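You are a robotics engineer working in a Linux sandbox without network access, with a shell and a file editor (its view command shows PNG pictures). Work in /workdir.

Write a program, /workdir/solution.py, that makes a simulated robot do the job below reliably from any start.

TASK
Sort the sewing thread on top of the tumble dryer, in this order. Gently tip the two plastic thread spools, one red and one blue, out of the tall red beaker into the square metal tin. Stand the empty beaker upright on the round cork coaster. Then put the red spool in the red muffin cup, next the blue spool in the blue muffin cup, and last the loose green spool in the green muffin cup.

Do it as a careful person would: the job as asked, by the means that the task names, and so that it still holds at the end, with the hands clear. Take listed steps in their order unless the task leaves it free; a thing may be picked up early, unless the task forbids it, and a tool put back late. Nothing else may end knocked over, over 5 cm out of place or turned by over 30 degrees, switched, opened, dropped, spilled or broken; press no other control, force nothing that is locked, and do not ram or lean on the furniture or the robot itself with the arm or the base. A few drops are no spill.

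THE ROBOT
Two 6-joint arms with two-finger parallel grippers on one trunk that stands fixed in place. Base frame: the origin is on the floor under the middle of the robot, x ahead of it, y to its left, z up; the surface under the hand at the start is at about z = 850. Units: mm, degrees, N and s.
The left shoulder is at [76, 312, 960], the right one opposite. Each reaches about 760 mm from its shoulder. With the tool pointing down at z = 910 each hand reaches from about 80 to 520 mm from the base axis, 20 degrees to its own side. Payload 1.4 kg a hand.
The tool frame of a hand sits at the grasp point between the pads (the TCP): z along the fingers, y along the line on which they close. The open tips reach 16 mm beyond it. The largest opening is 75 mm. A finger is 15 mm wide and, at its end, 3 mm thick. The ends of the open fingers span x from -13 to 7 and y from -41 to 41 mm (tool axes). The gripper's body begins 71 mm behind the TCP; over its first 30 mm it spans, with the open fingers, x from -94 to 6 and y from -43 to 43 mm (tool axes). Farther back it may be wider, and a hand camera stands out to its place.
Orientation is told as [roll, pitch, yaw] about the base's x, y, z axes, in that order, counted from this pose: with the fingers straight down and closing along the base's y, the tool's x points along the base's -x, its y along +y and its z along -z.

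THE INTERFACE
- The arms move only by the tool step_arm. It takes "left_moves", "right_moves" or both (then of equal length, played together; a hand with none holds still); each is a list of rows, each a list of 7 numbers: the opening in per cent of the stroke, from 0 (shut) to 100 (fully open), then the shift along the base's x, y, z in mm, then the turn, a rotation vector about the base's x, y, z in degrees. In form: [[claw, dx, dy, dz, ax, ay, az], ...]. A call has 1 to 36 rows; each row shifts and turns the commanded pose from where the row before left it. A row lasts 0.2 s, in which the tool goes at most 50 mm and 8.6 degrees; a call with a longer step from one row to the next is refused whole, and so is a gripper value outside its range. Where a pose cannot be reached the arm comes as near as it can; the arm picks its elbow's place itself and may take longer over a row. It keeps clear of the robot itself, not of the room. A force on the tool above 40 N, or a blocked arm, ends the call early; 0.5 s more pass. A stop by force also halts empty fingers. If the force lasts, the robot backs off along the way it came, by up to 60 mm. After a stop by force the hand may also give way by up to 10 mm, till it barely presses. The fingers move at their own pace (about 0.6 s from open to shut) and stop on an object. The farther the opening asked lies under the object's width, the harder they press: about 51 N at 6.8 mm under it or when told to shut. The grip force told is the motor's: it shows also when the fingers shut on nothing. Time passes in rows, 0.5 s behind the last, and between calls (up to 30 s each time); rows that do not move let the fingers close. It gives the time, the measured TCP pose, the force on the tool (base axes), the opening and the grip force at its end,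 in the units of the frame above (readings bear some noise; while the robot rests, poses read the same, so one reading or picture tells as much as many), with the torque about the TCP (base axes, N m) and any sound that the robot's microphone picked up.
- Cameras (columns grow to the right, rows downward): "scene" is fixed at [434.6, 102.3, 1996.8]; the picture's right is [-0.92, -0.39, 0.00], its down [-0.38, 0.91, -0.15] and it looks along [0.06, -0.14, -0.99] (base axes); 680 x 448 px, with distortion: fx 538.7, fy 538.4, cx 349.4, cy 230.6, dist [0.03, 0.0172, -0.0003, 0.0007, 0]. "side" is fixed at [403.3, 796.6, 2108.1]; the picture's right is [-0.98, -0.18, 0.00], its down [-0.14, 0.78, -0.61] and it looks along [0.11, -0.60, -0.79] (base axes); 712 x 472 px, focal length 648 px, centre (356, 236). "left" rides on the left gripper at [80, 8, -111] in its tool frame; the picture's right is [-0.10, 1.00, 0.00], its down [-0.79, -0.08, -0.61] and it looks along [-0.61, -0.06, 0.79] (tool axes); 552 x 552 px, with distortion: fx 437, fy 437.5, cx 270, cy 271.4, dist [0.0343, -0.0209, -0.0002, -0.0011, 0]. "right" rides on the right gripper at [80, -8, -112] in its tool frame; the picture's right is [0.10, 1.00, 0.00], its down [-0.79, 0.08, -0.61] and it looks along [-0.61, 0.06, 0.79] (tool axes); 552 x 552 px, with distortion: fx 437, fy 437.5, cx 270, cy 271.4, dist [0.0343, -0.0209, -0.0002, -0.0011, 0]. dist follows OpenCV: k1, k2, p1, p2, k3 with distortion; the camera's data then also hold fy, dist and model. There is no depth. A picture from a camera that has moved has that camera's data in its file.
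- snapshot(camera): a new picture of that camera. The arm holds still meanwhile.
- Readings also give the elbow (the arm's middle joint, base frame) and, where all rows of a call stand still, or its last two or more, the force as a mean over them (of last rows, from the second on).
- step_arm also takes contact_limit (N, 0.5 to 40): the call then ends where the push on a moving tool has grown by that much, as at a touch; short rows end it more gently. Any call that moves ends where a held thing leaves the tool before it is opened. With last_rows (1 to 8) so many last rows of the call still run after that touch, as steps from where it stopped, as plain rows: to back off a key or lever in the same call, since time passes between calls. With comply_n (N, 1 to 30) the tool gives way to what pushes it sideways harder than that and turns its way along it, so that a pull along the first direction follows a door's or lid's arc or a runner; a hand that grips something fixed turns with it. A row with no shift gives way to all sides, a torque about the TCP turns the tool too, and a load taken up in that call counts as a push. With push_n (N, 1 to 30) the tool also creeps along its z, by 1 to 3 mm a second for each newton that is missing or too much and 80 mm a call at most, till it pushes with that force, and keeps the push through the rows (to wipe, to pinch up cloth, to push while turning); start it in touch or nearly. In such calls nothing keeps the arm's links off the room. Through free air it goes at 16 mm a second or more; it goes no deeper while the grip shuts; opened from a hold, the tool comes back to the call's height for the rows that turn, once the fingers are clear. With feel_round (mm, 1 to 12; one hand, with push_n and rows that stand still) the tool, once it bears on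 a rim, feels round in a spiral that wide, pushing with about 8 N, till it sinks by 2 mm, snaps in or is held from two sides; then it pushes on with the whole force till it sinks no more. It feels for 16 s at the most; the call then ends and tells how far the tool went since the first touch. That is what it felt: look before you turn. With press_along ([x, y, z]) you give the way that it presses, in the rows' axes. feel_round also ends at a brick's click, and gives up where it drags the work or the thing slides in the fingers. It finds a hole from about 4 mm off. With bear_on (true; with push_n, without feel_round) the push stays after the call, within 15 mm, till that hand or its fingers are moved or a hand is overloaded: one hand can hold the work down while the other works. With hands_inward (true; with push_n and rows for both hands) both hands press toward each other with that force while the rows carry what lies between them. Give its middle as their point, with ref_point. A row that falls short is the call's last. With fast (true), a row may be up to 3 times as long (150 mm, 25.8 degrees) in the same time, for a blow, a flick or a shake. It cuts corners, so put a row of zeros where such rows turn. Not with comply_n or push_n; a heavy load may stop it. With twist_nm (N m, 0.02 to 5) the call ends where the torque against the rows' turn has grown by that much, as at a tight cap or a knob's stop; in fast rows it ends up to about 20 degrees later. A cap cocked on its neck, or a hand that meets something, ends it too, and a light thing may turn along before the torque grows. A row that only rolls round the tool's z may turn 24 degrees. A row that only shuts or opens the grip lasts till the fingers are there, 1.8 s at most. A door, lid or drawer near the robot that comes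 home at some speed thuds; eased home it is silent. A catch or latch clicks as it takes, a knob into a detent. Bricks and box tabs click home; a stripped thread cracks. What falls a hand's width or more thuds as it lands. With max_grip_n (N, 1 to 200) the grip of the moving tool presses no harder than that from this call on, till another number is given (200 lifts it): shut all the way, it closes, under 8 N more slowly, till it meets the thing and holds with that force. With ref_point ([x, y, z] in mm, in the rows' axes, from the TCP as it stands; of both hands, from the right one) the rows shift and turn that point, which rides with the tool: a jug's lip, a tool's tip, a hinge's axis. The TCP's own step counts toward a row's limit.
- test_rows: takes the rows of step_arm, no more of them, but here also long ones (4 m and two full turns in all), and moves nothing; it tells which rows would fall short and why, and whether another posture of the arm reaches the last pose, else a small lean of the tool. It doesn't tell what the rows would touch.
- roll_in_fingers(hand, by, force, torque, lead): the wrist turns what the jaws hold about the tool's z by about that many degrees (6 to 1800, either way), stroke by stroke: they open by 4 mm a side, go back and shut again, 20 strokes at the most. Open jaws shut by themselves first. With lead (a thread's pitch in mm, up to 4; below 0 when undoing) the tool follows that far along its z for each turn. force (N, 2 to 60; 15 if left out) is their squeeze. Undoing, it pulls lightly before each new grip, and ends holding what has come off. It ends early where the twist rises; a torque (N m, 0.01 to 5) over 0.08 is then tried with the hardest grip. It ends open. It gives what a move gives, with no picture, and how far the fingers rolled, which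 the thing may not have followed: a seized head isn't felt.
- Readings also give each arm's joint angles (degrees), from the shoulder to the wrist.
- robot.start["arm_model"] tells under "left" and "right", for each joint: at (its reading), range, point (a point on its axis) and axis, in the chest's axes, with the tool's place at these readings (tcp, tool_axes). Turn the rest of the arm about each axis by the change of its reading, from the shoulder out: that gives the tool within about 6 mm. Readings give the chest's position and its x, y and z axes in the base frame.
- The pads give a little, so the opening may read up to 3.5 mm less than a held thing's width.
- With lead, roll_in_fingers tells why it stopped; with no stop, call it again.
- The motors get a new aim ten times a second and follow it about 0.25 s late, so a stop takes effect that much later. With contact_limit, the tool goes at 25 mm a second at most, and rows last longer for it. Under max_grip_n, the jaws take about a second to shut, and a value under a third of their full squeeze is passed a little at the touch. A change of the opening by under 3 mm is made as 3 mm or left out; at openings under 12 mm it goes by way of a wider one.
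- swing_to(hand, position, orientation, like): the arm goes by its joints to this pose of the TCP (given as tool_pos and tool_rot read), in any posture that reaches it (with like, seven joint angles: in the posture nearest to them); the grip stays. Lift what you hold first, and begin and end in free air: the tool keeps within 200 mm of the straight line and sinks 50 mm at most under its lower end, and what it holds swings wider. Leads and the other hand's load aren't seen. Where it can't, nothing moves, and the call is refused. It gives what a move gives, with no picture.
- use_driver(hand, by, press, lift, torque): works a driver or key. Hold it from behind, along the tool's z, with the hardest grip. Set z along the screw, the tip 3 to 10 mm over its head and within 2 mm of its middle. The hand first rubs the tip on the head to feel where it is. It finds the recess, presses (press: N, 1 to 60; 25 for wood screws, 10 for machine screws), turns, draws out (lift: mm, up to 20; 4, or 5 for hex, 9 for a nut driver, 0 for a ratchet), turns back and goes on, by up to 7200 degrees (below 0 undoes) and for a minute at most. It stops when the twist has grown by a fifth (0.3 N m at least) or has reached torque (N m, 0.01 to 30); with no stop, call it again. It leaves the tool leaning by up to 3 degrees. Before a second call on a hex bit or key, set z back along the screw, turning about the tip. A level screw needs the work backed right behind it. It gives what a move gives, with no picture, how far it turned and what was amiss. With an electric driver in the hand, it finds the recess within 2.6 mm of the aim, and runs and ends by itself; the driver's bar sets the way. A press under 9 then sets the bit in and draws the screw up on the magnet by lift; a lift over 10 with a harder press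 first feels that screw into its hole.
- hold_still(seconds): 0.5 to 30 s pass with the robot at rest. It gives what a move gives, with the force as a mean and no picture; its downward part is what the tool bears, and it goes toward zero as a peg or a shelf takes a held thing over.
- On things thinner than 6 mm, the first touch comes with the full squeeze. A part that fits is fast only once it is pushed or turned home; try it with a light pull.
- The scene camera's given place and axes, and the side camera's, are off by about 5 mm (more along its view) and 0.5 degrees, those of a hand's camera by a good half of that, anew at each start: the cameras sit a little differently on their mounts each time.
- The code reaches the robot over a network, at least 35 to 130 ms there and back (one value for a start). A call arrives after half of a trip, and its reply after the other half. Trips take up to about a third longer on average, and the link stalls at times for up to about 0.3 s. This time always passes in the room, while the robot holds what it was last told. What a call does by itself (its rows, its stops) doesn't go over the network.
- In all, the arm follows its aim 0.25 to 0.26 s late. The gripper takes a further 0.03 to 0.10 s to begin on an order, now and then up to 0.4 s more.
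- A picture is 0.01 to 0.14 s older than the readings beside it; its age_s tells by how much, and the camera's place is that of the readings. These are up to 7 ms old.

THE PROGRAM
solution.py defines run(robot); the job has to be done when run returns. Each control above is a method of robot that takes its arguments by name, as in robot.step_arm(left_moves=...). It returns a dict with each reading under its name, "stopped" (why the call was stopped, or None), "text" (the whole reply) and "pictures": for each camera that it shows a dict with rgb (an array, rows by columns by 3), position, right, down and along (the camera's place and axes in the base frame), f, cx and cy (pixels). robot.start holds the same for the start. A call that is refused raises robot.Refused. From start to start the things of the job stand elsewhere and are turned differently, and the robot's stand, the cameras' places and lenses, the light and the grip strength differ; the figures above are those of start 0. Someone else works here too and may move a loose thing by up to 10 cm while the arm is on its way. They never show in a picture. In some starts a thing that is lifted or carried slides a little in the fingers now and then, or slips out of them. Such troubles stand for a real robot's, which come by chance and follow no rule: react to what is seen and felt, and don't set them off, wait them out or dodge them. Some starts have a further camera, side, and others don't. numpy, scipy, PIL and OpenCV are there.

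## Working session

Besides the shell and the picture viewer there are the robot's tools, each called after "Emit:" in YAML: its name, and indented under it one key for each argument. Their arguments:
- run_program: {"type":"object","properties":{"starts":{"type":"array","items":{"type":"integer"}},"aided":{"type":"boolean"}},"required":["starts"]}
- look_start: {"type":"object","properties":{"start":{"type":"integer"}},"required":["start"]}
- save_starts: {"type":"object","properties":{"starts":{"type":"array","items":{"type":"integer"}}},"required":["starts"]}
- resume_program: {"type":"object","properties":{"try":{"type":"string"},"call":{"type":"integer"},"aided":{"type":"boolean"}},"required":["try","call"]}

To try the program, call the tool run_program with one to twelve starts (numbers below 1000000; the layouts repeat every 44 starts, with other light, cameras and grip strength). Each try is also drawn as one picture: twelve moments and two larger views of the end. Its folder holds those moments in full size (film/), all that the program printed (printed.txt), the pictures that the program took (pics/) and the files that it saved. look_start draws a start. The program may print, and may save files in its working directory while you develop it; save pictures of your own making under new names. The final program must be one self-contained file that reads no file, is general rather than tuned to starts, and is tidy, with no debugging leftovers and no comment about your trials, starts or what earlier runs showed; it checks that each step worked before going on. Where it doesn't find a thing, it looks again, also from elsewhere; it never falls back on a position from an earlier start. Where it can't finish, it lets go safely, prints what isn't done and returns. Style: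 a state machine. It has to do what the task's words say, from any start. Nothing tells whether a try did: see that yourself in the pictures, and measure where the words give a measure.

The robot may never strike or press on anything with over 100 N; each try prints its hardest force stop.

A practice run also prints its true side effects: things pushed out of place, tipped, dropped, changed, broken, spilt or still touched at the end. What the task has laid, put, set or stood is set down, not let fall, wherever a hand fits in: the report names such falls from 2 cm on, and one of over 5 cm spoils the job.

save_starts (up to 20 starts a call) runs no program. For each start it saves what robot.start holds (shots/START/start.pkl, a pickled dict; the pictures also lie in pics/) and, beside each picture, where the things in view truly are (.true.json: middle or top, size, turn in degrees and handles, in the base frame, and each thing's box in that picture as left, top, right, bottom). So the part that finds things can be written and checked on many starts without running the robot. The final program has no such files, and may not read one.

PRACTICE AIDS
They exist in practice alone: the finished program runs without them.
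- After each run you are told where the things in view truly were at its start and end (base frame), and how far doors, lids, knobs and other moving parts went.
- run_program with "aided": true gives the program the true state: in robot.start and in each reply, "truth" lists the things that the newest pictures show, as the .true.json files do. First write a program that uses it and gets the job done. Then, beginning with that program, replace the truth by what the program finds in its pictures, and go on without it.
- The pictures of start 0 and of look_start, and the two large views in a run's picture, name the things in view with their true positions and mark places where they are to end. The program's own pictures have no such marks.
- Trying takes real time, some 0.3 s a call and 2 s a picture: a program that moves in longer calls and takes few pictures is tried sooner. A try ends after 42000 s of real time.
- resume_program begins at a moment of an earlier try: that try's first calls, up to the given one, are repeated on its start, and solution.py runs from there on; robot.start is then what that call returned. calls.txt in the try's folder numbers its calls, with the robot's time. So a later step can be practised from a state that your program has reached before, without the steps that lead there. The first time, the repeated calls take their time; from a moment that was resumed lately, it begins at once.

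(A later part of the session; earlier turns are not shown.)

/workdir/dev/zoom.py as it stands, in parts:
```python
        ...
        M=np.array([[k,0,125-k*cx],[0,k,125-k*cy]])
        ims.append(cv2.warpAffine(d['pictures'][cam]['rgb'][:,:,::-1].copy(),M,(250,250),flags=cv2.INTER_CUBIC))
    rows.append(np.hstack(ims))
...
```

View /workdir/dev/z.png

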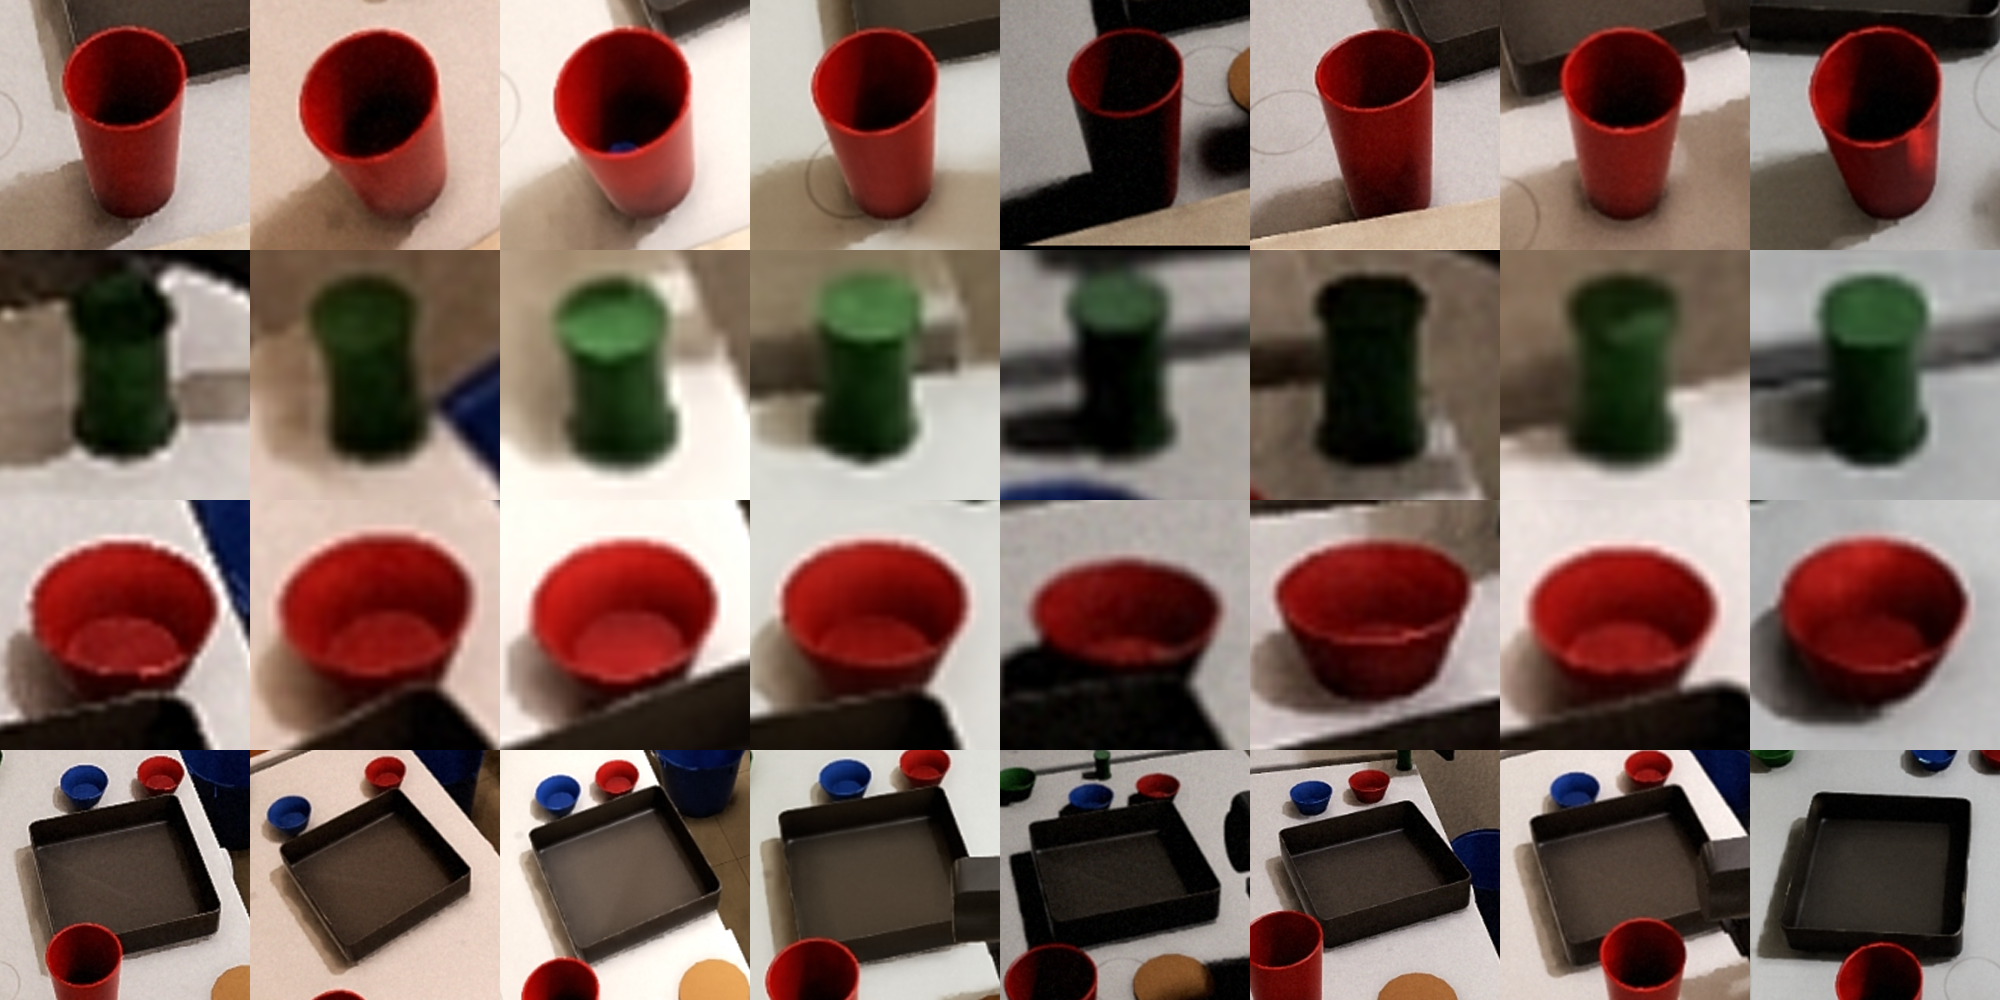

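```bash
cd /workdir; cat > dev/room.py <<'E'
import pickle, json, glob, os, numpy as np
for s in sorted(int(x) for x in os.listdir('shots')):
    if not os.path.exists(f'shots/{s}/start.pkl'): continue
    th={}
    for f in glob.glob(f'shots/{s}/pics/*.true.json'):
        for t in json.load(open(f))['things']:
            th[(t['name'],tuple(t['centre']))]=t
    g=lambda n:[t for (m,c),t in th.items() if m==n]
    dial=g('tumble dryer program dial'); 
    if not dial: print(s,'nodial'); continue
    o=np.array(dial[0]['centre'][:2])
    f=lambda n:[ (np.array(t['centre'][:2])-o).astype(int).tolist() for t in g(n)]
    print(s,o,dial[0]['axis'],'bk',f('plastic beaker'),'co',f('coaster'),'tin',f('square cake tin'),'cups',sorted(f('silicone muffin cup')),'gs',[p for p in f('thread spool') if p[1]<0],'nap',f('linen napkin'))
E
python3 dev/room.py
```

```text
0 [336. -65.] [1.0, 0.0, 0.0] bk [[347, 241]] co [[162, 217]] tin [[412, 19]] cups [[193, -175], [333, -162], [396, -276]] gs [[221, -272]] nap [[185, 536]]
1 [386. -15.] [1.0, 0.0, 0.0] bk [[236, 228]] co [[52, 252]] tin [[154, 57]] cups [[59, -102], [164, -113], [295, -197]] gs [[70, -249]] nap [[185, 536]]
2 [336. -15.] [1.0, 0.0, 0.0] bk [[274, 229]] co [[55, 195]] tin [[137, 7]] cups [[143, -175], [334, -146], [446, -192]] gs [[209, -250]] nap [[185, 536]]
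3 [386. -65.] [1.0, 0.0, 0.0] bk [[232, 257]] co [[84, 262]] tin [[154, 72]] cups [[62, -82], [192, -89], [261, -246]] gs [[99, -163]] nap [[185, 536]]
4 [386. -15.] [1.0, 0.0, 0.0] bk [[204, 242]] co [[67, 178]] tin [[201, -36]] cups [[74, -207], [164, -207], [368, -270]] gs [[28, -286]] nap [[185, 536]]
5 [386. -15.] [1.0, 0.0, 0.0] bk [[335, 227]] co [[65, 237]] tin [[185, -1]] cups [[85, -163], [247, -165], [307, -273]] gs [[30, -255]] nap [[185, 536]]
6 [386. -15.] [1.0, 0.0, 0.0] bk [[343, 243]] co [[111, 238]] tin [[198, 22]] cups [[125, -159], [243, -175], [411, -258]] gs [[112, -293]] nap [[185, 536]]
7 [336. -65.] [1.0, 0.0, 0.0] bk [[323, 220]] co [[61, 204]] tin [[172, 4]] cups [[169, -181], [270, -175], [361, -231]] gs [[135, -270]] nap [[185, 536]]
8 [436. -15.] [1.0, 0.0, 0.0] bk [[232, 235]] co [[59, 240]] tin [[113, 44]] cups [[74, -116], [164, -116], [273, -245]] gs [[45, -223]] nap []
9 [386. -65.] [1.0, 0.0, 0.0] bk [[307, 241]] co [[88, 241]] tin [[150, -9]] cups [[92, -164], [257, -182], [365, -245]] gs [[129, -249]] nap [[185, 536]]
10 [336. -15.] [1.0, 0.0, 0.0] bk [[263, 254]] co [[70, 237]] tin [[154, 72]] cups [[60, -77], [198, -99], [325, -242]] gs [[76, -215]] nap [[185, 536]]
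11 [336. -15.] [1.0, 0.0, 0.0] bk [[318, 249]] co [[146, 218]] tin [[364, 35]] cups [[116, -190], [275, -175], [327, -264]] gs [[114, -290]] nap [[185, 536]]
12 [336.  35.] [1.0, 0.0, 0.0] bk [[313, 165]] co [[139, 187]] tin [[224, -24]] cups [[132, -191], [236, -186], [379, -252]] gs [[72, -283]] nap [[185, 536]]
13 [336.  35.] [1.0, 0.0, 0.0] bk [[393, 258]] co [[235, 194]] tin [[385, 6]] cups [[124, -136], [291, -175], [427, -267]] gs [[195, -274]] nap [[185, 536]]
14 [336. -65.] [1.0, 0.0, 0.0] bk [[186, 196]] co [[50, 185]] tin [[166, 23]] cups [[40, -175], [161, -170], [264, -228]] gs [[115, -259]] nap [[185, 536]]
15 [386. -65.] [1.0, 0.0, 0.0] bk [[240, 229]] co [[54, 217]] tin [[218, 39]] cups [[68, -133], [198, -151], [234, -263]] gs [[93, -222]] nap [[185, 536]]
16 [286.  85.] [1.0, 0.0, 0.0] bk [[337, 199]] co [[177, 215]] tin [[218, 11]] cups [[186, -180], [287, -157], [501, -209]] gs [[153, -288]] nap [[185, 536]]
18 [336.  35.] [1.0, 0.0, 0.0] bk [[240, 161]] co [[95, 224]] tin [[183, -22]] cups [[94, -181], [201, -175], [349, -224]] gs [[60, -291]] nap [[185, 536]]
19 [336.  35.] [1.0, 0.0, 0.0] bk [[363, 246]] co [[140, 199]] tin [[265, 2]] cups [[162, -164], [264, -178], [454, -246]] gs [[193, -248]] nap [[185, 536]]
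20 [286.  85.] [1.0, 0.0, 0.0] bk [[423, 249]] co [[287, 176]] tin [[300, -5]] cups [[198, -175], [299, -174], [399, -254]] gs [[260, -270]] nap [[185, 536]]
21 [436. -15.] [1.0, 0.0, 0.0] bk [[241, 243]] co [[87, 224]] tin [[112, 20]] cups [[115, -175], [205, -175], [374, -213]] gs [[32, -172]] nap [[185, 536]]
22 [436. -65.] [1.0, 0.0, 0.0] bk [[233, 253]] co [[107, 245]] tin [[99, 65]] cups [[63, -101], [182, -97], [235, -260]] gs [[66, -209]] nap [[185, 536]]
23 nodial
24 [436. -15.] [1.0, 0.0, 0.0] bk [[317, 183]] co [[167, 239]] tin [[116, 26]] cups [[171, -175], [261, -175], [384, -251]] gs [[108, -285]] nap []
25 nodial
26 [436.  35.] [1.0, 0.0, 0.0] bk [[302, 250]] co [[103, 238]] tin [[343, 41]] cups [[162, -189], [268, -175], [373, -230]] gs [[91, -229]] nap []
27 [386.  35.] [1.0, 0.0, 0.0] bk [[288, 244]] co [[113, 211]] tin [[175, 0]] cups [[123, -167], [236, -175], [412, -258]] gs [[85, -246]] nap [[185, 536]]
28 [386. -15.] [1.0, 0.0, 0.0] bk [[341, 246]] co [[143, 174]] tin [[375, 4]] cups [[179, -174], [294, -175], [396, -255]] gs [[260, -250]] nap [[185, 536]]
29 [336. -15.] [1.0, 0.0, 0.0] bk [[190, 190]] co [[80, 240]] tin [[164, 6]] cups [[44, -175], [134, -175], [225, -241]] gs [[47, -259]] nap [[185, 536]]
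30 [336. -15.] [1.0, 0.0, 0.0] bk [[249, 248]] co [[65, 174]] tin [[287, 16]] cups [[99, -204], [259, -179], [350, -234]] gs [[25, -173]] nap [[185, 536]]
31 [386. -15.] [1.0, 0.0, 0.0] bk [[213, 230]] co [[84, 221]] tin [[213, 48]] cups [[74, -139], [164, -139], [302, -193]] gs [[77, -234]] nap [[185, 536]]
32 [386.  35.] [1.0, 0.0, 0.0] bk [[295, 230]] co [[66, 256]] tin [[187, -5]] cups [[86, -168], [191, -156], [294, -247]] gs [[80, -269]] nap [[185, 536]]
33 [386. -15.] [1.0, 0.0, 0.0] bk [[259, 197]] co [[109, 255]] tin [[215, -27]] cups [[74, -208], [164, -208], [283, -272]] gs [[56, -279]] nap [[185, 536]]
34 [286.  85.] [1.0, 0.0, 0.0] bk [[439, 197]] co [[246, 231]] tin [[418, -3]] cups [[230, -179], [322, -195], [538, -248]] gs [[254, -283]] nap [[185, 536]]
35 [386.  35.] [1.0, 0.0, 0.0] bk [[323, 255]] co [[68, 152]] tin [[314, 4]] cups [[156, -175], [246, -175], [382, -246]] gs [[84, -222]] nap [[185, 536]]
36 nodial
37 [386.  35.] [1.0, 0.0, 0.0] bk [[230, 242]] co [[120, 244]] tin [[182, 22]] cups [[74, -135], [164, -135], [333, -269]] gs [[119, -200]] nap []
38 [336.  35.] [1.0, 0.0, 0.0] bk [[413, 232]] co [[184, 210]] tin [[274, 9]] cups [[246, -175], [356, -173], [482, -223]] gs [[311, -278]] nap [[185, 536]]
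39 [436. -15.] [1.0, 0.0, 0.0] bk [[258, 247]] co [[123, 243]] tin [[138, 25]] cups [[107, -190], [200, -175], [377, -248]] gs [[35, -270]] nap []
40 [386.  35.] [1.0, 0.0, 0.0] bk [[272, 199]] co [[111, 219]] tin [[227, 7]] cups [[111, -175], [227, -175], [386, -232]] gs [[200, -270]] nap [[185, 536]]
41 [386. -15.] [1.0, 0.0, 0.0] bk [[230, 227]] co [[87, 203]] tin [[192, 19]] cups [[84, -186], [190, -175], [279, -247]] gs [[123, -262]] nap [[185, 536]]
42 [286.  85.] [1.0, 0.0, 0.0] bk [[430, 177]] co [[244, 165]] tin [[447, 1]] cups [[264, -170], [367, -179], [471, -227]] gs [[280, -252]] nap [[185, 536]]
43 [386. -15.] [1.0, 0.0, 0.0] bk [[313, 243]] co [[94, 192]] tin [[316, 27]] cups [[124, -163], [234, -175], [389, -226]] gs [[66, -243]] nap [[185, 536]]
```

```bash
cd /workdir; python3 - <<'E'
import cv2,numpy as np
a=[cv2.resize(cv2.imread(f'dev/m_scene_{k}.png'),None,fx=.5,fy=.5,interpolation=cv2.INTER_AREA) for k in (1,3,4)]
a.append(cv2.resize(cv2.imread(f'dev/m_side_2.png'),None,fx=.5,fy=.5,interpolation=cv2.INTER_AREA))
cv2.imwrite('dev/z.png',np.vstack([np.hstack(a[:2]),np.hstack(a[2:])]))
E
```

```text
(no output)
```

View /workdir/dev/z.png

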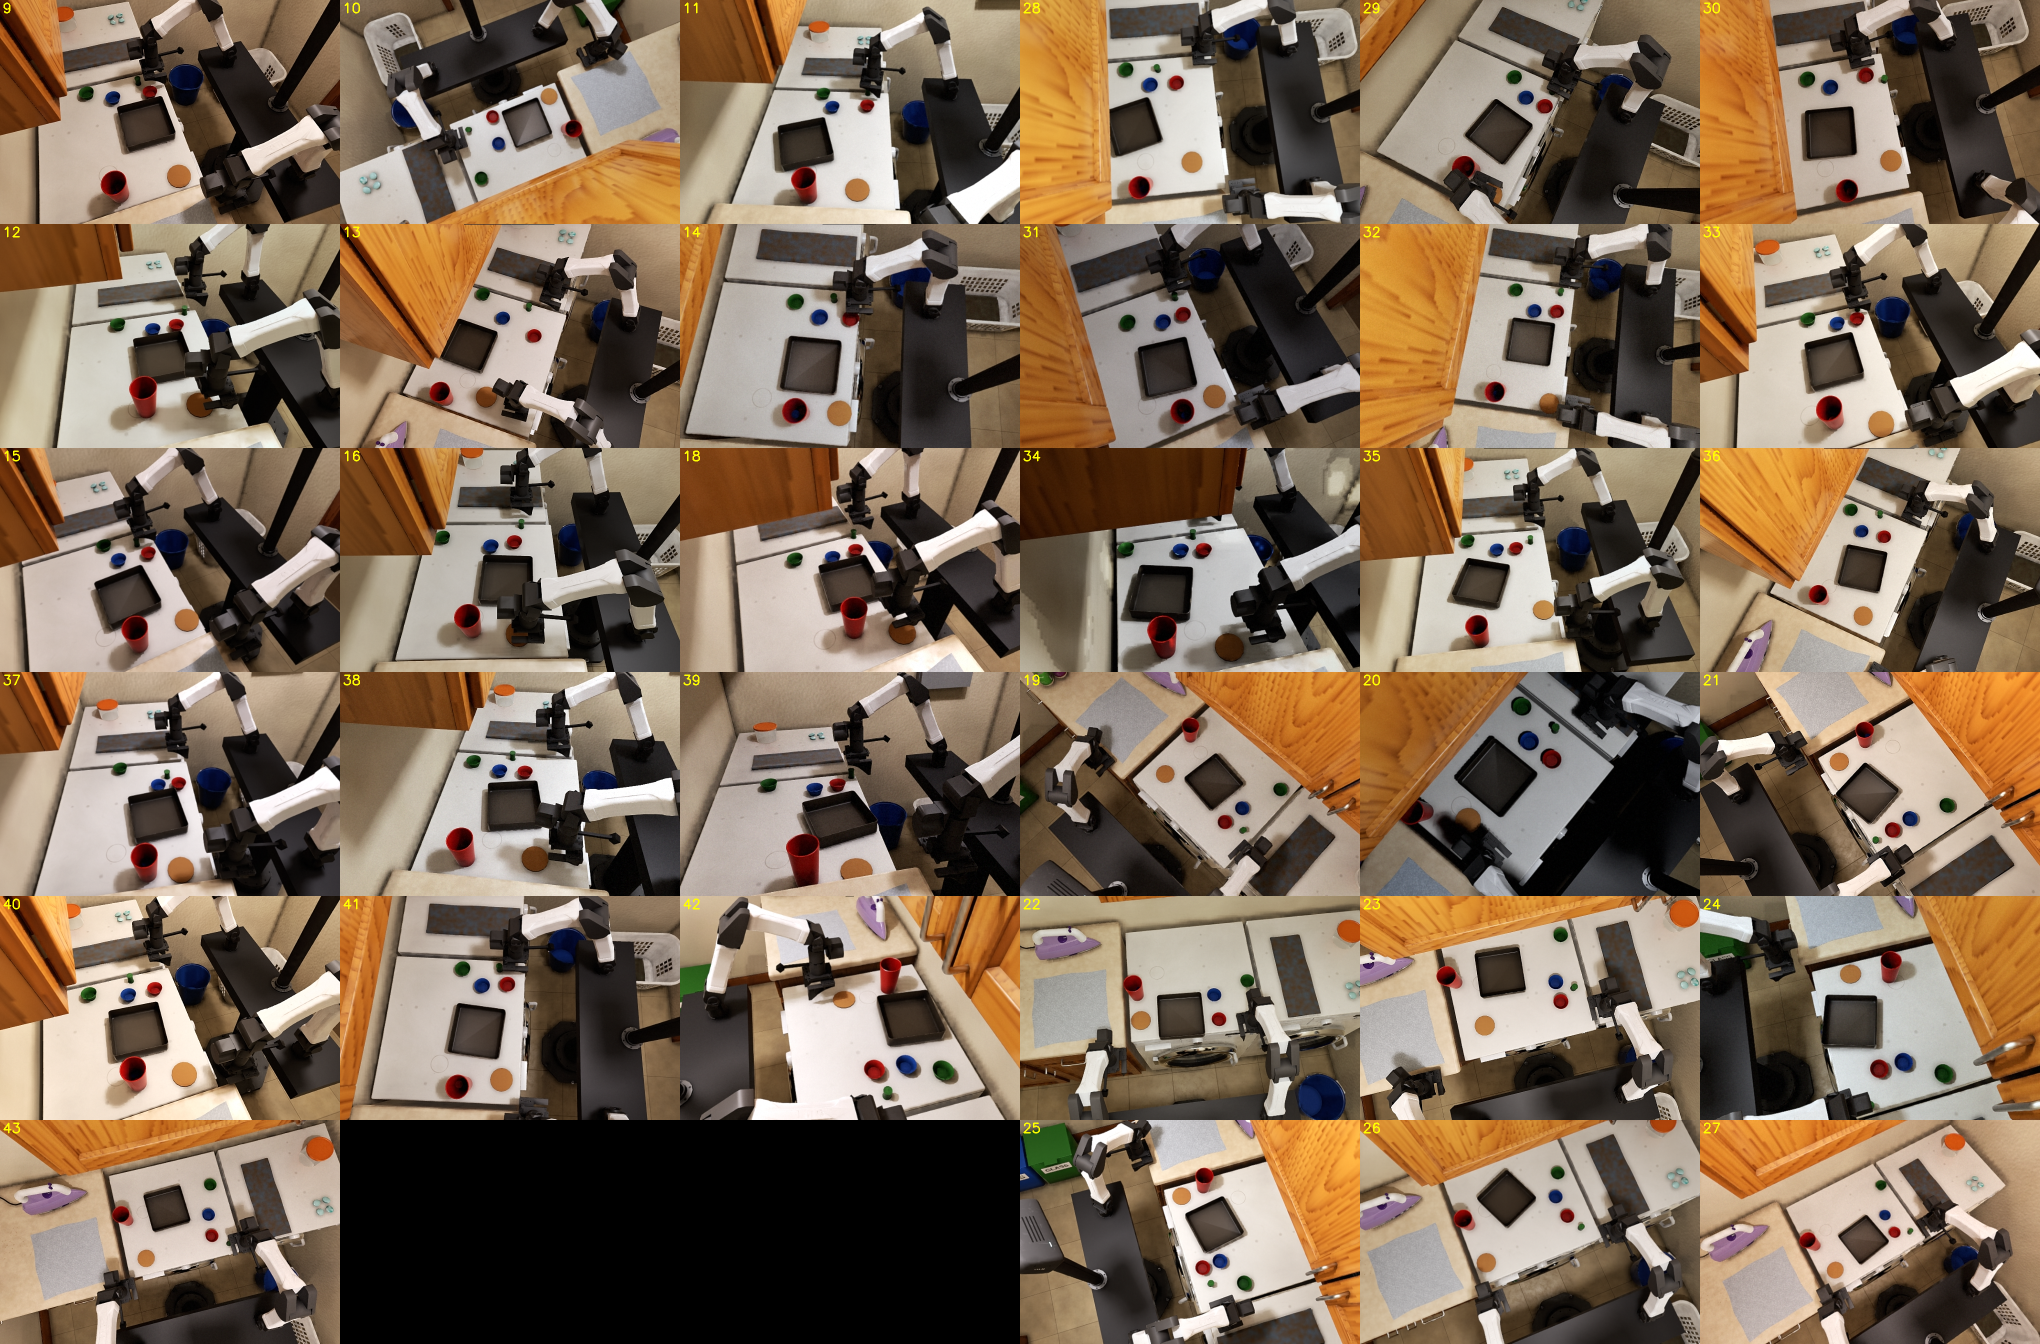

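```bash
cd /workdir; cat > dev/common.py <<'E'
import pickle, json, glob, os, numpy as np, cv2
STARTS=[s for s in sorted(int(x) for x in os.listdir('/workdir/shots')) if os.path.exists(f'/workdir/shots/{s}/start.pkl')]
def load(s): return pickle.load(open(f'/workdir/shots/{s}/start.pkl','rb'))
def truth(s):
    th={}
    for f in glob.glob(f'/workdir/shots/{s}/pics/*.true.json'):
        for t in json.load(open(f))['things']:
            th[(t['name'],tuple(t['centre']))]=t
    g=lambda n:[t for (m,c),t in sorted(th.items()) if m==n]
    o={}
    o['beaker']=g('plastic beaker')[0]['centre']; o['coaster']=g('coaster')[0]['centre']; o['tin']=g('square cake tin')[0]['centre']; o['tin_yaw']=g('square cake tin')[0]['yaw']
    for n,t in zip(('red','blue','green'),g('silicone muffin cup')): o[n+'_cup']=t['centre']
    o['green_spool']=[t for t in g('thread spool') if t['centre'][1]<0][0]['centre']
    if g('tumble dryer program dial'): o['dial']=g('tumble dryer program dial')[0]['centre'][:2]
    elif g('linen napkin'): o['dial']=(np.array(g('linen napkin')[0]['centre'][:2])-[185,536]).tolist()
    return o
def proj(p,X):
    X=np.asarray(X,float); R=np.array([p['right'],p['down'],p['along']]); c=(X-p['position'])@R.T
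    x,y=c[...,0]/c[...,2],c[...,1]/c[...,2]
    k1,k2,p1,p2,k3=p.get('dist',np.zeros(5)); r2=x*x+y*y; k=1+k1*r2+k2*r2*r2+k3*r2**3
    return np.stack([p['f']*(x*k+2*p1*x*y+p2*(r2+2*x*x))+p['cx'],p.get('fy',p['f'])*(y*k+p1*(r2+2*y*y)+2*p2*x*y)+p['cy']],-1)
def ortho(p,z,x0,x1,y0,y1,res=1.0):
    xs=np.arange(x1,x0,-res); ys=np.arange(y1,y0,-res)
    X=np.stack([*np.meshgrid(xs,ys,indexing='ij'),np.full((len(xs),len(ys)),z)],-1)
    uv=proj(p,X).astype(np.float32)
    return cv2.remap(np.ascontiguousarray(p['rgb'][:,:,::-1]),uv[...,0],uv[...,1],cv2.INTER_LINEAR)
E
cat > dev/o.py <<'E'
from common import *
ims=[]
for s,cam,z in [(2,'scene',850),(4,'side',850),(4,'side',914),(39,'scene',914)]:
    d=load(s); o=truth(s)['dial']
    im=ortho(d['pictures'][cam],z,o[0]-100,o[0]+700,o[1]-450,o[1]+450,1.0)
    for k in range(-400,401,100):
        cv2.line(im,(450-k,0),(450-k,800),(0,255,0),1); cv2.putText(im,str(k),(452-k,15),0,.5,(0,0,255))
    for k in range(0,701,100):
        cv2.line(im,(0,700-k),(900,700-k),(0,255,0),1); cv2.putText(im,str(k),(2,698-k),0,.5,(0,0,255))
    ims.append(im)
cv2.imwrite('z.png',np.vstack([np.hstack(ims[:2]),np.hstack(ims[2:])]))
E
cd dev; python3 o.py
```

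```text
(no output)
```

View /workdir/dev/z.png

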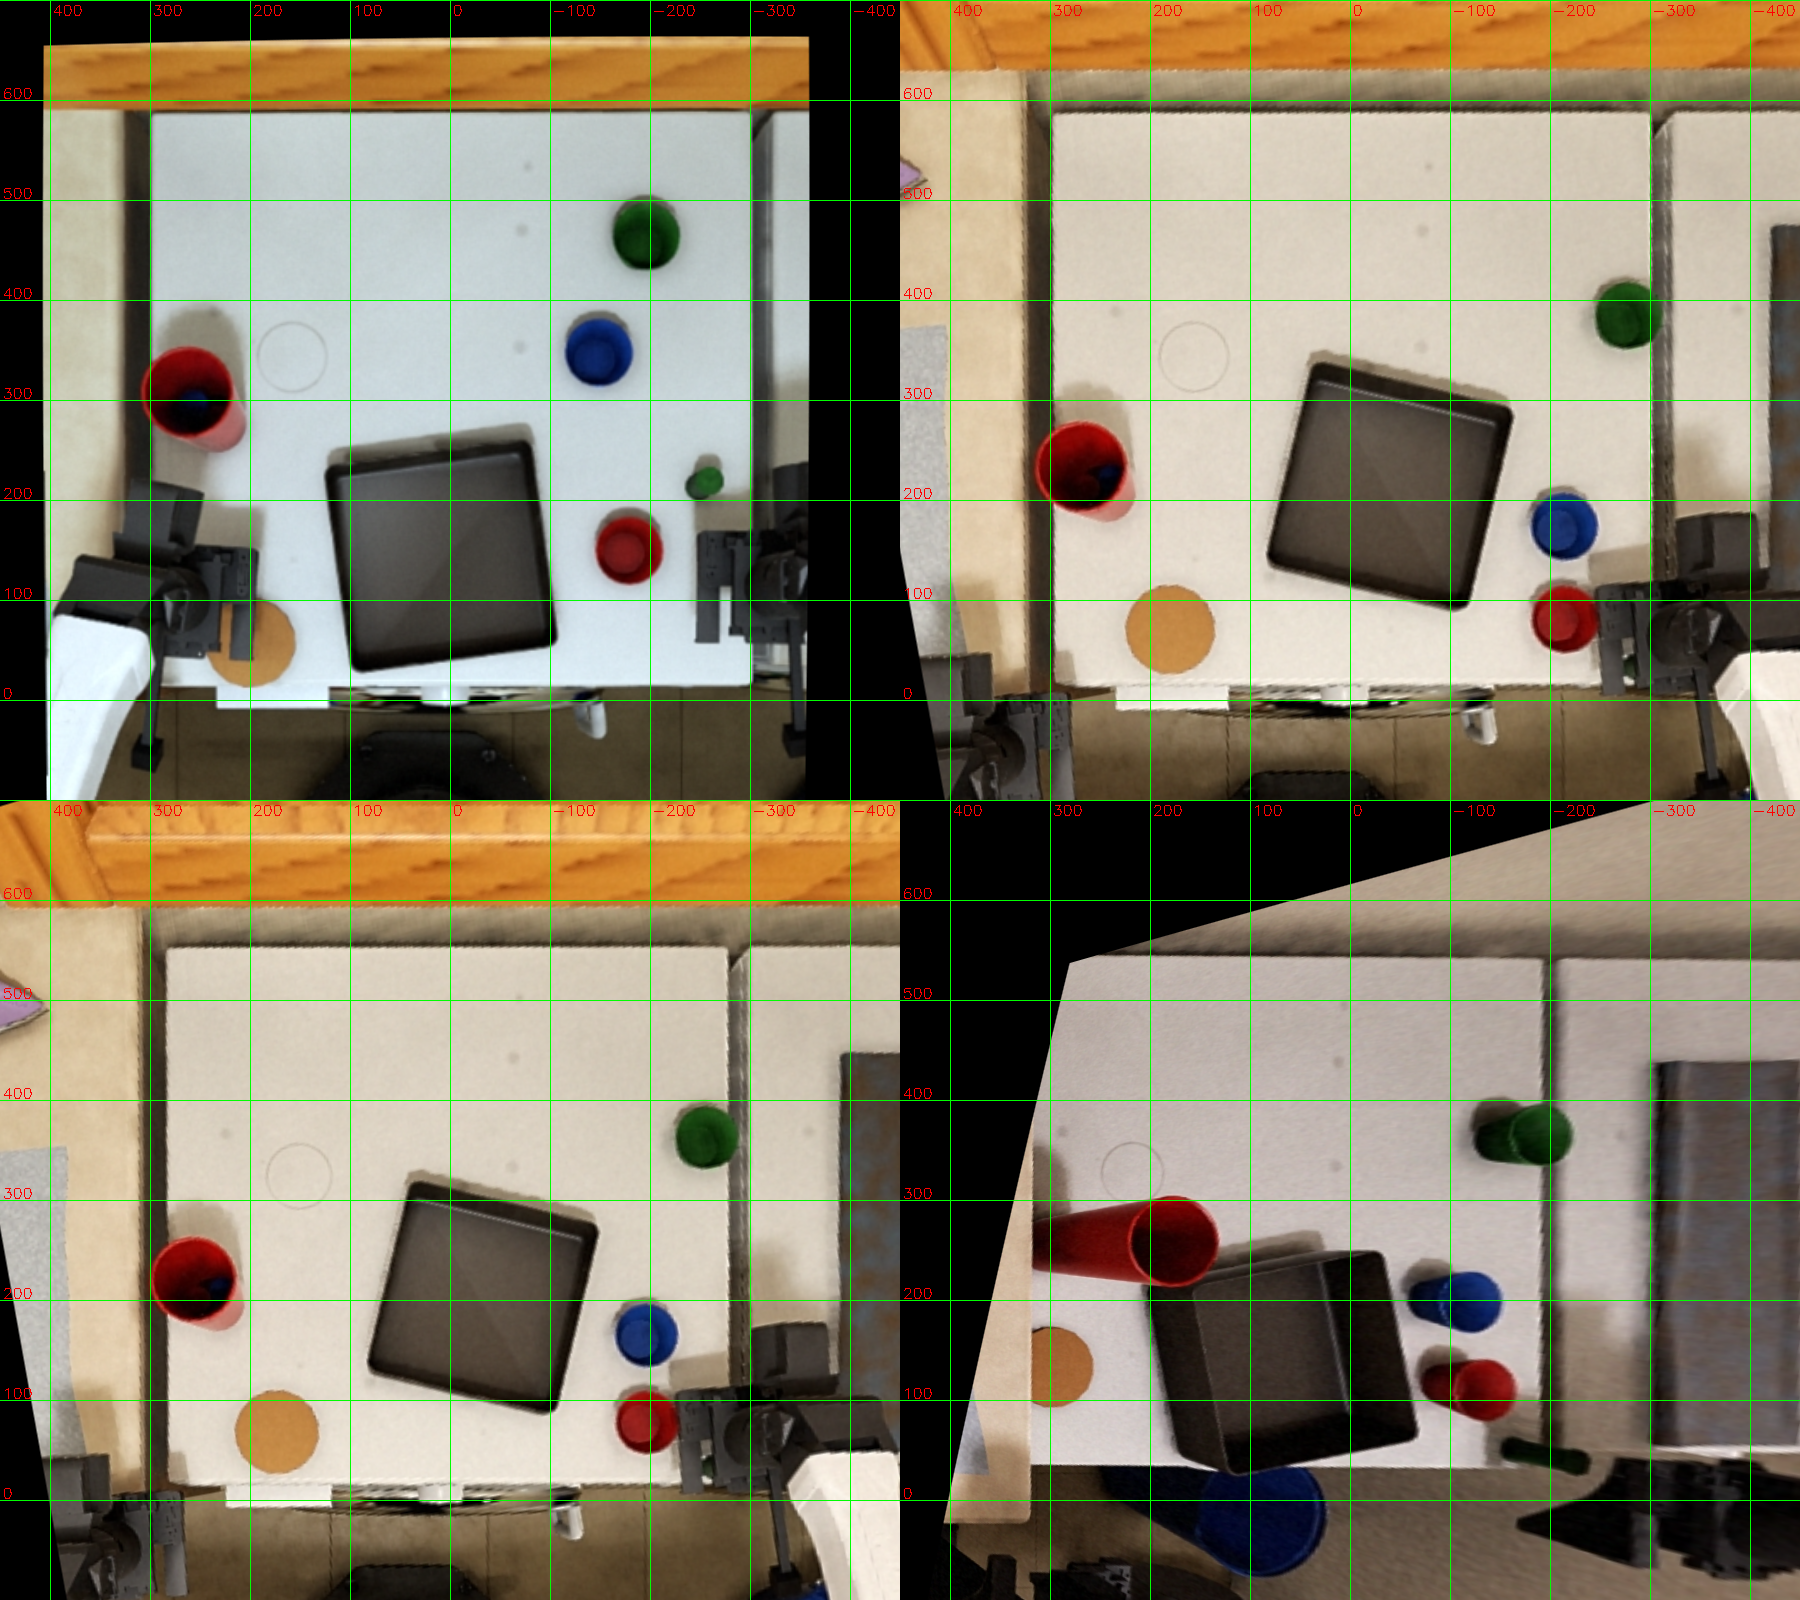

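```bash
cd /workdir/dev; cat > k.py <<'E'
from common import *
out=[]
for s in STARTS:
    d=load(s)
    for h in ('left','right'):
        m=d['arm_model'][h]; P=np.array(m['point']); A=np.array(m['axis']); q=np.array(m['at']); T=np.array(m['tool_axes']); tcp=np.array(m['tcp'])
        u=P[3]-P[1]; f=P[4]-P[3]
        a5=A[5]; W=P[5]+a5*np.dot(P[6]-P[5],a5)
        r=np.cross(A[1],[0,0,1])
        ang=lambda v:np.degrees(np.arctan2(v@r,v[2]))
        out.append([np.linalg.norm(u),np.linalg.norm(f),np.linalg.norm(W-P[4]),*(T@(tcp-W)),np.hypot(*(P[1]-P[0])[:2]),P[1][2],ang(u)-q[1],ang(f)-q[1]-q[3],(ang(W-P[4])-q[1]-q[3]-q[4]+180)%360-180,np.degrees(np.arctan2(r[1],r[0]))+q[0]*(1 if h=='left' else -1), (W-P[1])@A[1]])
        if s in(0,2,10): print(h,q,np.round(out[-1],2),np.round(T,3).tolist())
out=np.array(out); np.set_printoptions(suppress=True,precision=3,linewidth=200); print(out.mean(0),out.std(0))
for s in STARTS[:12]:
    d=load(s)
    for h in ('left','right'):
        p=d['pictures'][h]
        from scipy.spatial.transform import Rotation as Ro
        R=Ro.from_euler('xyz',d[h+'_tool_rot'],degrees=True).as_matrix()@np.diag([-1,1,-1])
        print(s,h,p['rgb'].shape,p['f'],p['cx'],p['cy'],p.get('dist'),R.T@(p['position']-d[h+'_tool_pos']),R.T@p['along'],R.T@p['right'])
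E
python3 k.py
```

```text
left [-36.2    1.33   0.    90.79  87.53  89.73 -35.85] [ 2.6397e+02  2.5227e+02  7.3940e+01  4.4000e+01 -6.0000e-02  1.6633e+02
  2.0040e+01  0.0000e+00 -1.0000e-02 -1.3760e+01  0.0000e+00  0.0000e+00
  8.0000e-02] [[-1.0, -0.006, -0.008], [-0.006, 1.0, -0.0], [0.008, -0.0, -1.0]]
right [-0.24 26.72  0.   93.29 59.84 89.63 -0.29] [ 2.6399e+02  2.5228e+02  7.4000e+01  4.3940e+01 -1.0000e-02  1.6629e+02
  2.0000e+01  0.0000e+00  0.0000e+00 -1.3760e+01  6.0000e-02 -0.0000e+00
 -2.0000e-02] [[-1.0, -0.001, -0.003], [-0.001, 1.0, 0.006], [0.003, 0.006, -1.0]]
left [11.74 26.24  0.   93.65 59.81 89.64 11.7 ] [ 2.6397e+02  2.5230e+02  7.3910e+01  4.4000e+01  3.0000e-02  1.6633e+02
  2.0020e+01  0.0000e+00 -1.0000e-02 -1.3760e+01  2.0000e-02 -1.0000e-02
  0.0000e+00] [[-1.0, 0.001, -0.004], [0.001, 1.0, -0.007], [0.004, -0.007, -1.0]]
right [-0.24 26.73  0.   93.3  59.89 89.62 -0.22] [ 2.6404e+02  2.5221e+02  7.3960e+01  4.4080e+01  2.0000e-02  1.6629e+02
  2.0000e+01  0.0000e+00  1.0000e-02 -1.3750e+01 -4.0000e-02 -0.0000e+00
 -2.0000e-02] [[-1.0, 0.0, -0.001], [0.0, 1.0, 0.007], [0.001, 0.007, -1.0]]
left [-37.25   8.66   0.   116.4   53.97  90.19 -36.78] [ 2.6402e+02  2.5223e+02  7.4080e+01  4.3960e+01  1.0000e-02  1.6626e+02
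  1.9980e+01  0.0000e+00  1.0000e-02 -1.3770e+01  0.0000e+00 -1.0000e-02
  3.0000e-02] [[-1.0, -0.008, -0.012], [-0.008, 1.0, 0.013], [0.011, 0.013, -1.0]]
right [-0.3  26.72  0.   93.23 59.96 89.55 -0.36] [ 2.6399e+02  2.5220e+02  7.3960e+01  4.4020e+01 -6.0000e-02  1.6637e+02
  2.0000e+01  0.0000e+00  0.0000e+00 -1.3760e+01 -2.0000e-02 -0.0000e+00
  2.0000e-02] [[-1.0, -0.001, -0.002], [-0.001, 1.0, 0.008], [0.002, 0.008, -1.0]]
[263.999 252.241  74.006  44.     -0.005 166.297  20.004   0.     -0.    -13.761   0.005   0.      0.002] [0.027 0.043 0.042 0.038 0.037 0.04  0.012 0.    0.008 0.01  0.031 0.004 0.04 ]
0 left (552, 552, 3) 437.0 270.0 271.4 [ 0.034 -0.021 -0.    -0.001  0.   ] [  79.765    8.163 -111.96 ] [-0.61 -0.06  0.79] [-0.098  0.995  0.   ]
0 right (552, 552, 3) 437.0 270.0 271.4 [ 0.034 -0.021 -0.    -0.001  0.   ] [  79.907   -8.426 -110.901] [-0.61  0.06  0.79] [0.098 0.995 0.001]
1 left (552, 552, 3) 437.0 270.0 271.4 [ 0.034 -0.021 -0.    -0.001  0.   ] [  79.605    7.985 -111.799] [-0.609 -0.06   0.791] [-0.097  0.995  0.001]
1 right (552, 552, 3) 437.0 270.0 271.4 [ 0.034 -0.021 -0.    -0.001  0.   ] [  79.861   -8.398 -111.225] [-0.61  0.06  0.79] [0.098 0.995 0.   ]
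2 left (552, 552, 3) 437.0 270.0 271.4 [ 0.034 -0.021 -0.    -0.001  0.   ] [  79.711    8.422 -111.54 ] [-0.609 -0.061  0.791] [-0.099  0.995  0.   ]
2 right (552, 552, 3) 437.0 270.0 271.4 [ 0.034 -0.021 -0.    -0.001  0.   ] [  79.607   -8.427 -110.801] [-0.609  0.059  0.791] [0.096 0.995 0.   ]
3 left (552, 552, 3) 437.0 270.0 271.4 [ 0.034 -0.021 -0.    -0.001  0.   ] [  80.2      7.291 -112.075] [-0.609 -0.059  0.791] [-0.099  0.995 -0.002]
3 right (552, 552, 3) 437.0 270.0 271.4 [ 0.034 -0.021 -0.    -0.001  0.   ] [  80.299   -7.349 -110.857] [-0.609  0.06   0.791] [ 0.096  0.995 -0.002]
4 left (552, 552, 3) 437.0 270.0 271.4 [ 0.034 -0.021 -0.    -0.001  0.   ] [  79.674    7.221 -112.266] [-0.61  -0.059  0.79 ] [-0.099  0.995 -0.002]
4 right (552, 552, 3) 437.0 270.0 271.4 [ 0.034 -0.021 -0.    -0.001  0.   ] [  81.006   -7.918 -111.085] [-0.609  0.06   0.791] [ 0.096  0.995 -0.001]
5 left (552, 552, 3) 437.0 270.0 271.4 [ 0.034 -0.021 -0.    -0.001  0.   ] [  79.764    7.99  -111.582] [-0.61  -0.061  0.79 ] [-0.098  0.995  0.002]
5 right (552, 552, 3) 437.0 270.0 271.4 [ 0.034 -0.021 -0.    -0.001  0.   ] [  80.533   -8.194 -111.193] [-0.61   0.058  0.79 ] [0.097 0.995 0.002]
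6 left (552, 552, 3) 437.0 270.0 271.4 [ 0.034 -0.021 -0.    -0.001  0.   ] [  80.11     7.309 -111.907] [-0.61  -0.061  0.79 ] [-0.098  0.995  0.002]
6 right (552, 552, 3) 437.0 270.0 271.4 [ 0.034 -0.021 -0.    -0.001  0.   ] [  80.82    -7.475 -110.975] [-0.61   0.058  0.79 ] [0.097 0.995 0.001]
7 left (552, 552, 3) 437.0 270.0 271.4 [ 0.034 -0.021 -0.    -0.001  0.   ] [  79.919    7.251 -111.969] [-0.609 -0.06   0.791] [-0.096  0.995  0.001]
7 right (552, 552, 3) 437.0 270.0 271.4 [ 0.034 -0.021 -0.    -0.001  0.   ] [  80.999   -7.942 -110.789] [-0.609  0.06   0.791] [0.098 0.995 0.   ]
8 left (552, 552, 3) 437.0 270.0 271.4 [ 0.034 -0.021 -0.    -0.001  0.   ] [  80.399    7.807 -111.706] [-0.61 -0.06  0.79] [-0.098  0.995 -0.   ]
8 right (552, 552, 3) 437.0 270.0 271.4 [ 0.034 -0.021 -0.    -0.001  0.   ] [  80.058   -6.922 -111.345] [-0.61  0.06  0.79] [ 0.097  0.995 -0.001]
9 left (552, 552, 3) 437.0 270.0 271.4 [ 0.034 -0.021 -0.    -0.001  0.   ] [  80.409    8.535 -111.721] [-0.609 -0.058  0.791] [-0.098  0.995 -0.002]
9 right (552, 552, 3) 437.0 270.0 271.4 [ 0.034 -0.021 -0.    -0.001  0.   ] [  79.323   -8.089 -110.698] [-0.609  0.061  0.79 ] [ 0.098  0.995 -0.002]
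10 left (552, 552, 3) 437.0 270.0 271.4 [ 0.034 -0.021 -0.    -0.001  0.   ] [  80.081    8.08  -111.996] [-0.609 -0.06   0.791] [-0.098  0.995  0.   ]
10 right (552, 552, 3) 437.0 270.0 271.4 [ 0.034 -0.021 -0.    -0.001  0.   ] [  79.221   -7.785 -111.295] [-0.61   0.059  0.791] [0.097 0.995 0.   ]
11 left (552, 552, 3) 437.0 270.0 271.4 [ 0.034 -0.021 -0.    -0.001  0.   ] [  80.38     8.119 -112.154] [-0.61  -0.058  0.791] [-0.096  0.995 -0.001]
11 right (552, 552, 3) 437.0 270.0 271.4 [ 0.034 -0.021 -0.    -0.001  0.   ] [  79.292   -7.76  -111.012] [-0.609  0.061  0.791] [ 0.098  0.995 -0.001]
```

```bash
cd /workdir/dev; cat > kin.py <<'E'
import numpy as np
from scipy.spatial.transform import Rotation
SIDE={'left':1.0,'right':-1.0}
DOWN=np.diag([-1.0,1.0,-1.0])
def rx(a): return Rotation.from_euler('x',a,degrees=True).as_matrix()
def ry(a): return Rotation.from_euler('y',a,degrees=True).as_matrix()
def rz(a): return Rotation.from_euler('z',a,degrees=True).as_matrix()
def fk(h,q):
    s=SIDE[h]
    q1,q2,q3,q4,q5,q6=q
    R=rz(-s*q1); p=np.array([60,300*s,960.])+R@[20,0,0]
    R=R@ry(q2); e=p+R@[0,0,264.]
    R=R@ry(q3); w4=e+R@ry(-13.76)@[0,0,252.24]
    R=R@ry(q4); w=w4+R@[0,0,74.]
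    R=R@rx(s*(90-q5)*SG5)
    R=R@rz(-s*q6*SG6)
    return w+R@[44,0,166.3],R
SG5=1;SG6=1
def rot_of(rpy): return Rotation.from_euler('xyz',rpy,degrees=True).as_matrix()@DOWN
def rpy_of(R): return Rotation.from_matrix(R@DOWN).as_euler('xyz',degrees=True)
E
cat > k2.py <<'E'
from common import *
import kin
from scipy.spatial.transform import Rotation
for a in (1,-1):
  for b in (1,-1):
    kin.SG5=a;kin.SG6=b
    e=[]
    for s in STARTS:
        d=load(s)
        for h in('left','right'):
            m=d['arm_model'][h]; q=np.delete(m['at'],2); p,R=kin.fk(h,q)
            e.append([np.linalg.norm(p-[0,0,960]-m['tcp']),np.abs(R.T-m['tool_axes']).max(),np.linalg.norm(p-d[h+'_tool_pos'])])
    print(a,b,np.max(e,0))
E
python3 k2.py
```

```text
1 1 [1.05838119e-01 2.23218969e-04 3.84077269e-01]
1 -1 [57.8284017   0.9908619  57.61193224]
-1 1 [3.78015258 0.01829884 3.8028028 ]
-1 -1 [56.56374691  0.99072076 56.48494844]
```

```bash
cd /workdir/dev; cat > kin.py <<'E'
import numpy as np
from scipy.spatial.transform import Rotation
SIDE={'left':1.0,'right':-1.0}
DOWN=np.diag([-1.0,1.0,-1.0])
def rx(a): return Rotation.from_euler('x',a,degrees=True).as_matrix()
def ry(a): return Rotation.from_euler('y',a,degrees=True).as_matrix()
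def rz(a): return Rotation.from_euler('z',a,degrees=True).as_matrix()
def fk(h,q):
    s=SIDE[h]
    q1,q2,q3,q4,q5,q6=q
    R=rz(-s*q1); p=np.array([60,300*s,960.])+R@[20,0,0]
    R=R@ry(q2); e=p+R@[0,0,264.]
    R=R@ry(q3); w4=e+R@ry(-13.76)@[0,0,252.24]
    R=R@ry(q4); w=w4+R@[0,0,74.]
    R=R@rx(s*(90-q5))
    R=R@rz(-s*q6)
    return w+R@[44,0,166.3],R
def ik(h,p,R):
    s=SIDE[h]; w=np.asarray(p,float)-R@[44,0,166.3]; d=w-[60,300*s,960.]
    a=np.degrees(np.arctan2(d[1],d[0])); M=rz(-a)@R
    z=M[:,2]; psi=np.degrees(np.arctan2(z[0],z[2]))%360; g=-np.degrees(np.arcsin(z[1]))
    N=(ry(psi)@rx(g)).T@M; roll=np.degrees(np.arctan2(N[1,0],N[0,0]))
    r=np.hypot(d[0],d[1])-20-74*np.sin(np.radians(psi)); zz=d[2]-74*np.cos(np.radians(psi))
    D=np.hypot(r,zz); c=(D*D-264**2-252.24**2)/(2*264*252.24)
    if abs(c)>1: return None
    b=np.arccos(c); q2=np.degrees(np.arctan2(r,zz)-np.arctan2(252.24*np.sin(b),264+252.24*np.cos(b))); q3=np.degrees(b)+13.76
    return np.array([-s*a,q2,q3,psi-q2-q3,90-s*g,-s*roll])
def rot_of(rpy): return Rotation.from_euler('xyz',rpy,degrees=True).as_matrix()@DOWN
def rpy_of(R): return Rotation.from_matrix(R@DOWN).as_euler('xyz',degrees=True)
def aim(head,pitch,roll=0): return rz(head)@ry(90+pitch)@rz(roll)
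E
cat > ex1.py <<'E'
import pickle,time
LOG=[]
def run(robot):
    st={'r':robot.start}
    cmd={h:(np.array(robot.start[h+'_tool_pos'],float),rot_of(robot.start[h+'_tool_rot'])) for h in SIDE}
    def go(h,p,R,claw=100,tag='',hold=0):
        p0,R0=cmd[h]; p=np.array(p,float); rv=Rotation.from_matrix(R@R0.T).as_rotvec(degrees=True)
        n=int(max(np.linalg.norm(p-p0)/30,np.linalg.norm(rv)/7))+1
        rows=[[claw,*((p-p0)/n).tolist(),*(rv/n).tolist()]]*n+[[claw,0,0,0,0,0,0]]*hold
        r=robot.step_arm(**{h+'_moves':rows}); cmd[h]=(p,R); st['r']=r
        e=np.array(r[h+'_tool_pos'])-p; er=Rotation.from_matrix(rot_of(r[h+'_tool_rot'])@R.T).as_rotvec(degrees=True)
        print(tag,h,p,'err',e.round(1),er.round(1),'q',r[h+'_joint angles'],'F',r[h+'_ft_force'],r['stopped'],list(r.get('pictures',{})),r['time_s'])
        LOG.append(('move',h,tag,p,R,{k:v for k,v in r.items() if k!='pictures'}))
        return r
    def snap(c,tag):
        r=robot.snapshot(camera=c); LOG.append(('snap',c,tag,r,st['r']['text'])); return r
    r=go('left',cmd['left'][0]+[0,0,200],cmd['left'][1],tag='up'); print(r['text']); print(list(r))
    go('right',cmd['right'][0]+[0,0,150],cmd['right'][1],tag='up')
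    r=snap('scene','a'); print(r['text'],list(r))
    go('left',[340,120,1150],aim(-75,22),tag='look')
    for roll in (0,90,45,-45,-90):
        R=aim(0,90,roll); go('right',np.array([440,-200,1040])+44*R[:,0],R,tag=f'roll{roll}')
        snap('left',f'roll{roll}')
        if roll in(0,90,-90): snap('scene',f'roll{roll}'); snap('side',f'roll{roll}')
    R=aim(0,90,0); go('right',np.array([440,-200,1040])+44*R[:,0],R,claw=0,tag='shut',hold=3); snap('left','shut'); snap('right','shut')
    go('right',np.array([440,-200,1040])+44*R[:,0],R,claw=50,tag='half',hold=3); snap('right','half')
    go('left',[300,380,1100],aim(0,80),tag='away')
    for p,R in [([450,-150,1100],aim(20,75)),([520,-150,1050],aim(20,60)),([600,-100,1000],aim(20,55)),([600,-250,980],aim(5,55)),([690,-250,1000],aim(5,40)),([690,-250,1000],aim(5,35,50)),([600,-250,1000],aim(5,55,-50)),([600,-250,980],aim(5,55)),([450,-150,1100],aim(20,75)),([450,-150,1000],aim(50,70)),([400,-300,1100],aim(0,90))]:
        print(ik('right',p,R))
        go('right',p,R,tag='view'); snap('right','view')
    for p,R in [([450,150,1100],aim(-20,75)),([550,100,1050],aim(-20,60)),([500,190,1000],aim(-10,45)),([500,190,1000],aim(-10,30)),([600,100,1050],aim(-20,30,80)),([450,150,1100],aim(-20,75))]:
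        print(ik('left',p,R))
        go('left',p,R,tag='view'); snap('left','view')
    print(robot.test_rows(left_moves=[[100,600,0,0,0,0,0]])['text'])
    pickle.dump(LOG,open('log.pkl','wb'))
E
cat kin.py ex1.py > ../solution.py; python3 -c "
from kin import *
for h in SIDE:
  q=np.array([10,30,80,40,70,-50.]); print(ik(h,*fk(h,q)))
print(aim(0,90).round(2))
"
```

```text
[ 10.  30.  80.  40.  70. -50.]
[ 10.  30.  80.  40.  70. -50.]
[[-1.  0.  0.]
 [ 0.  1.  0.]
 [-0.  0. -1.]]
```

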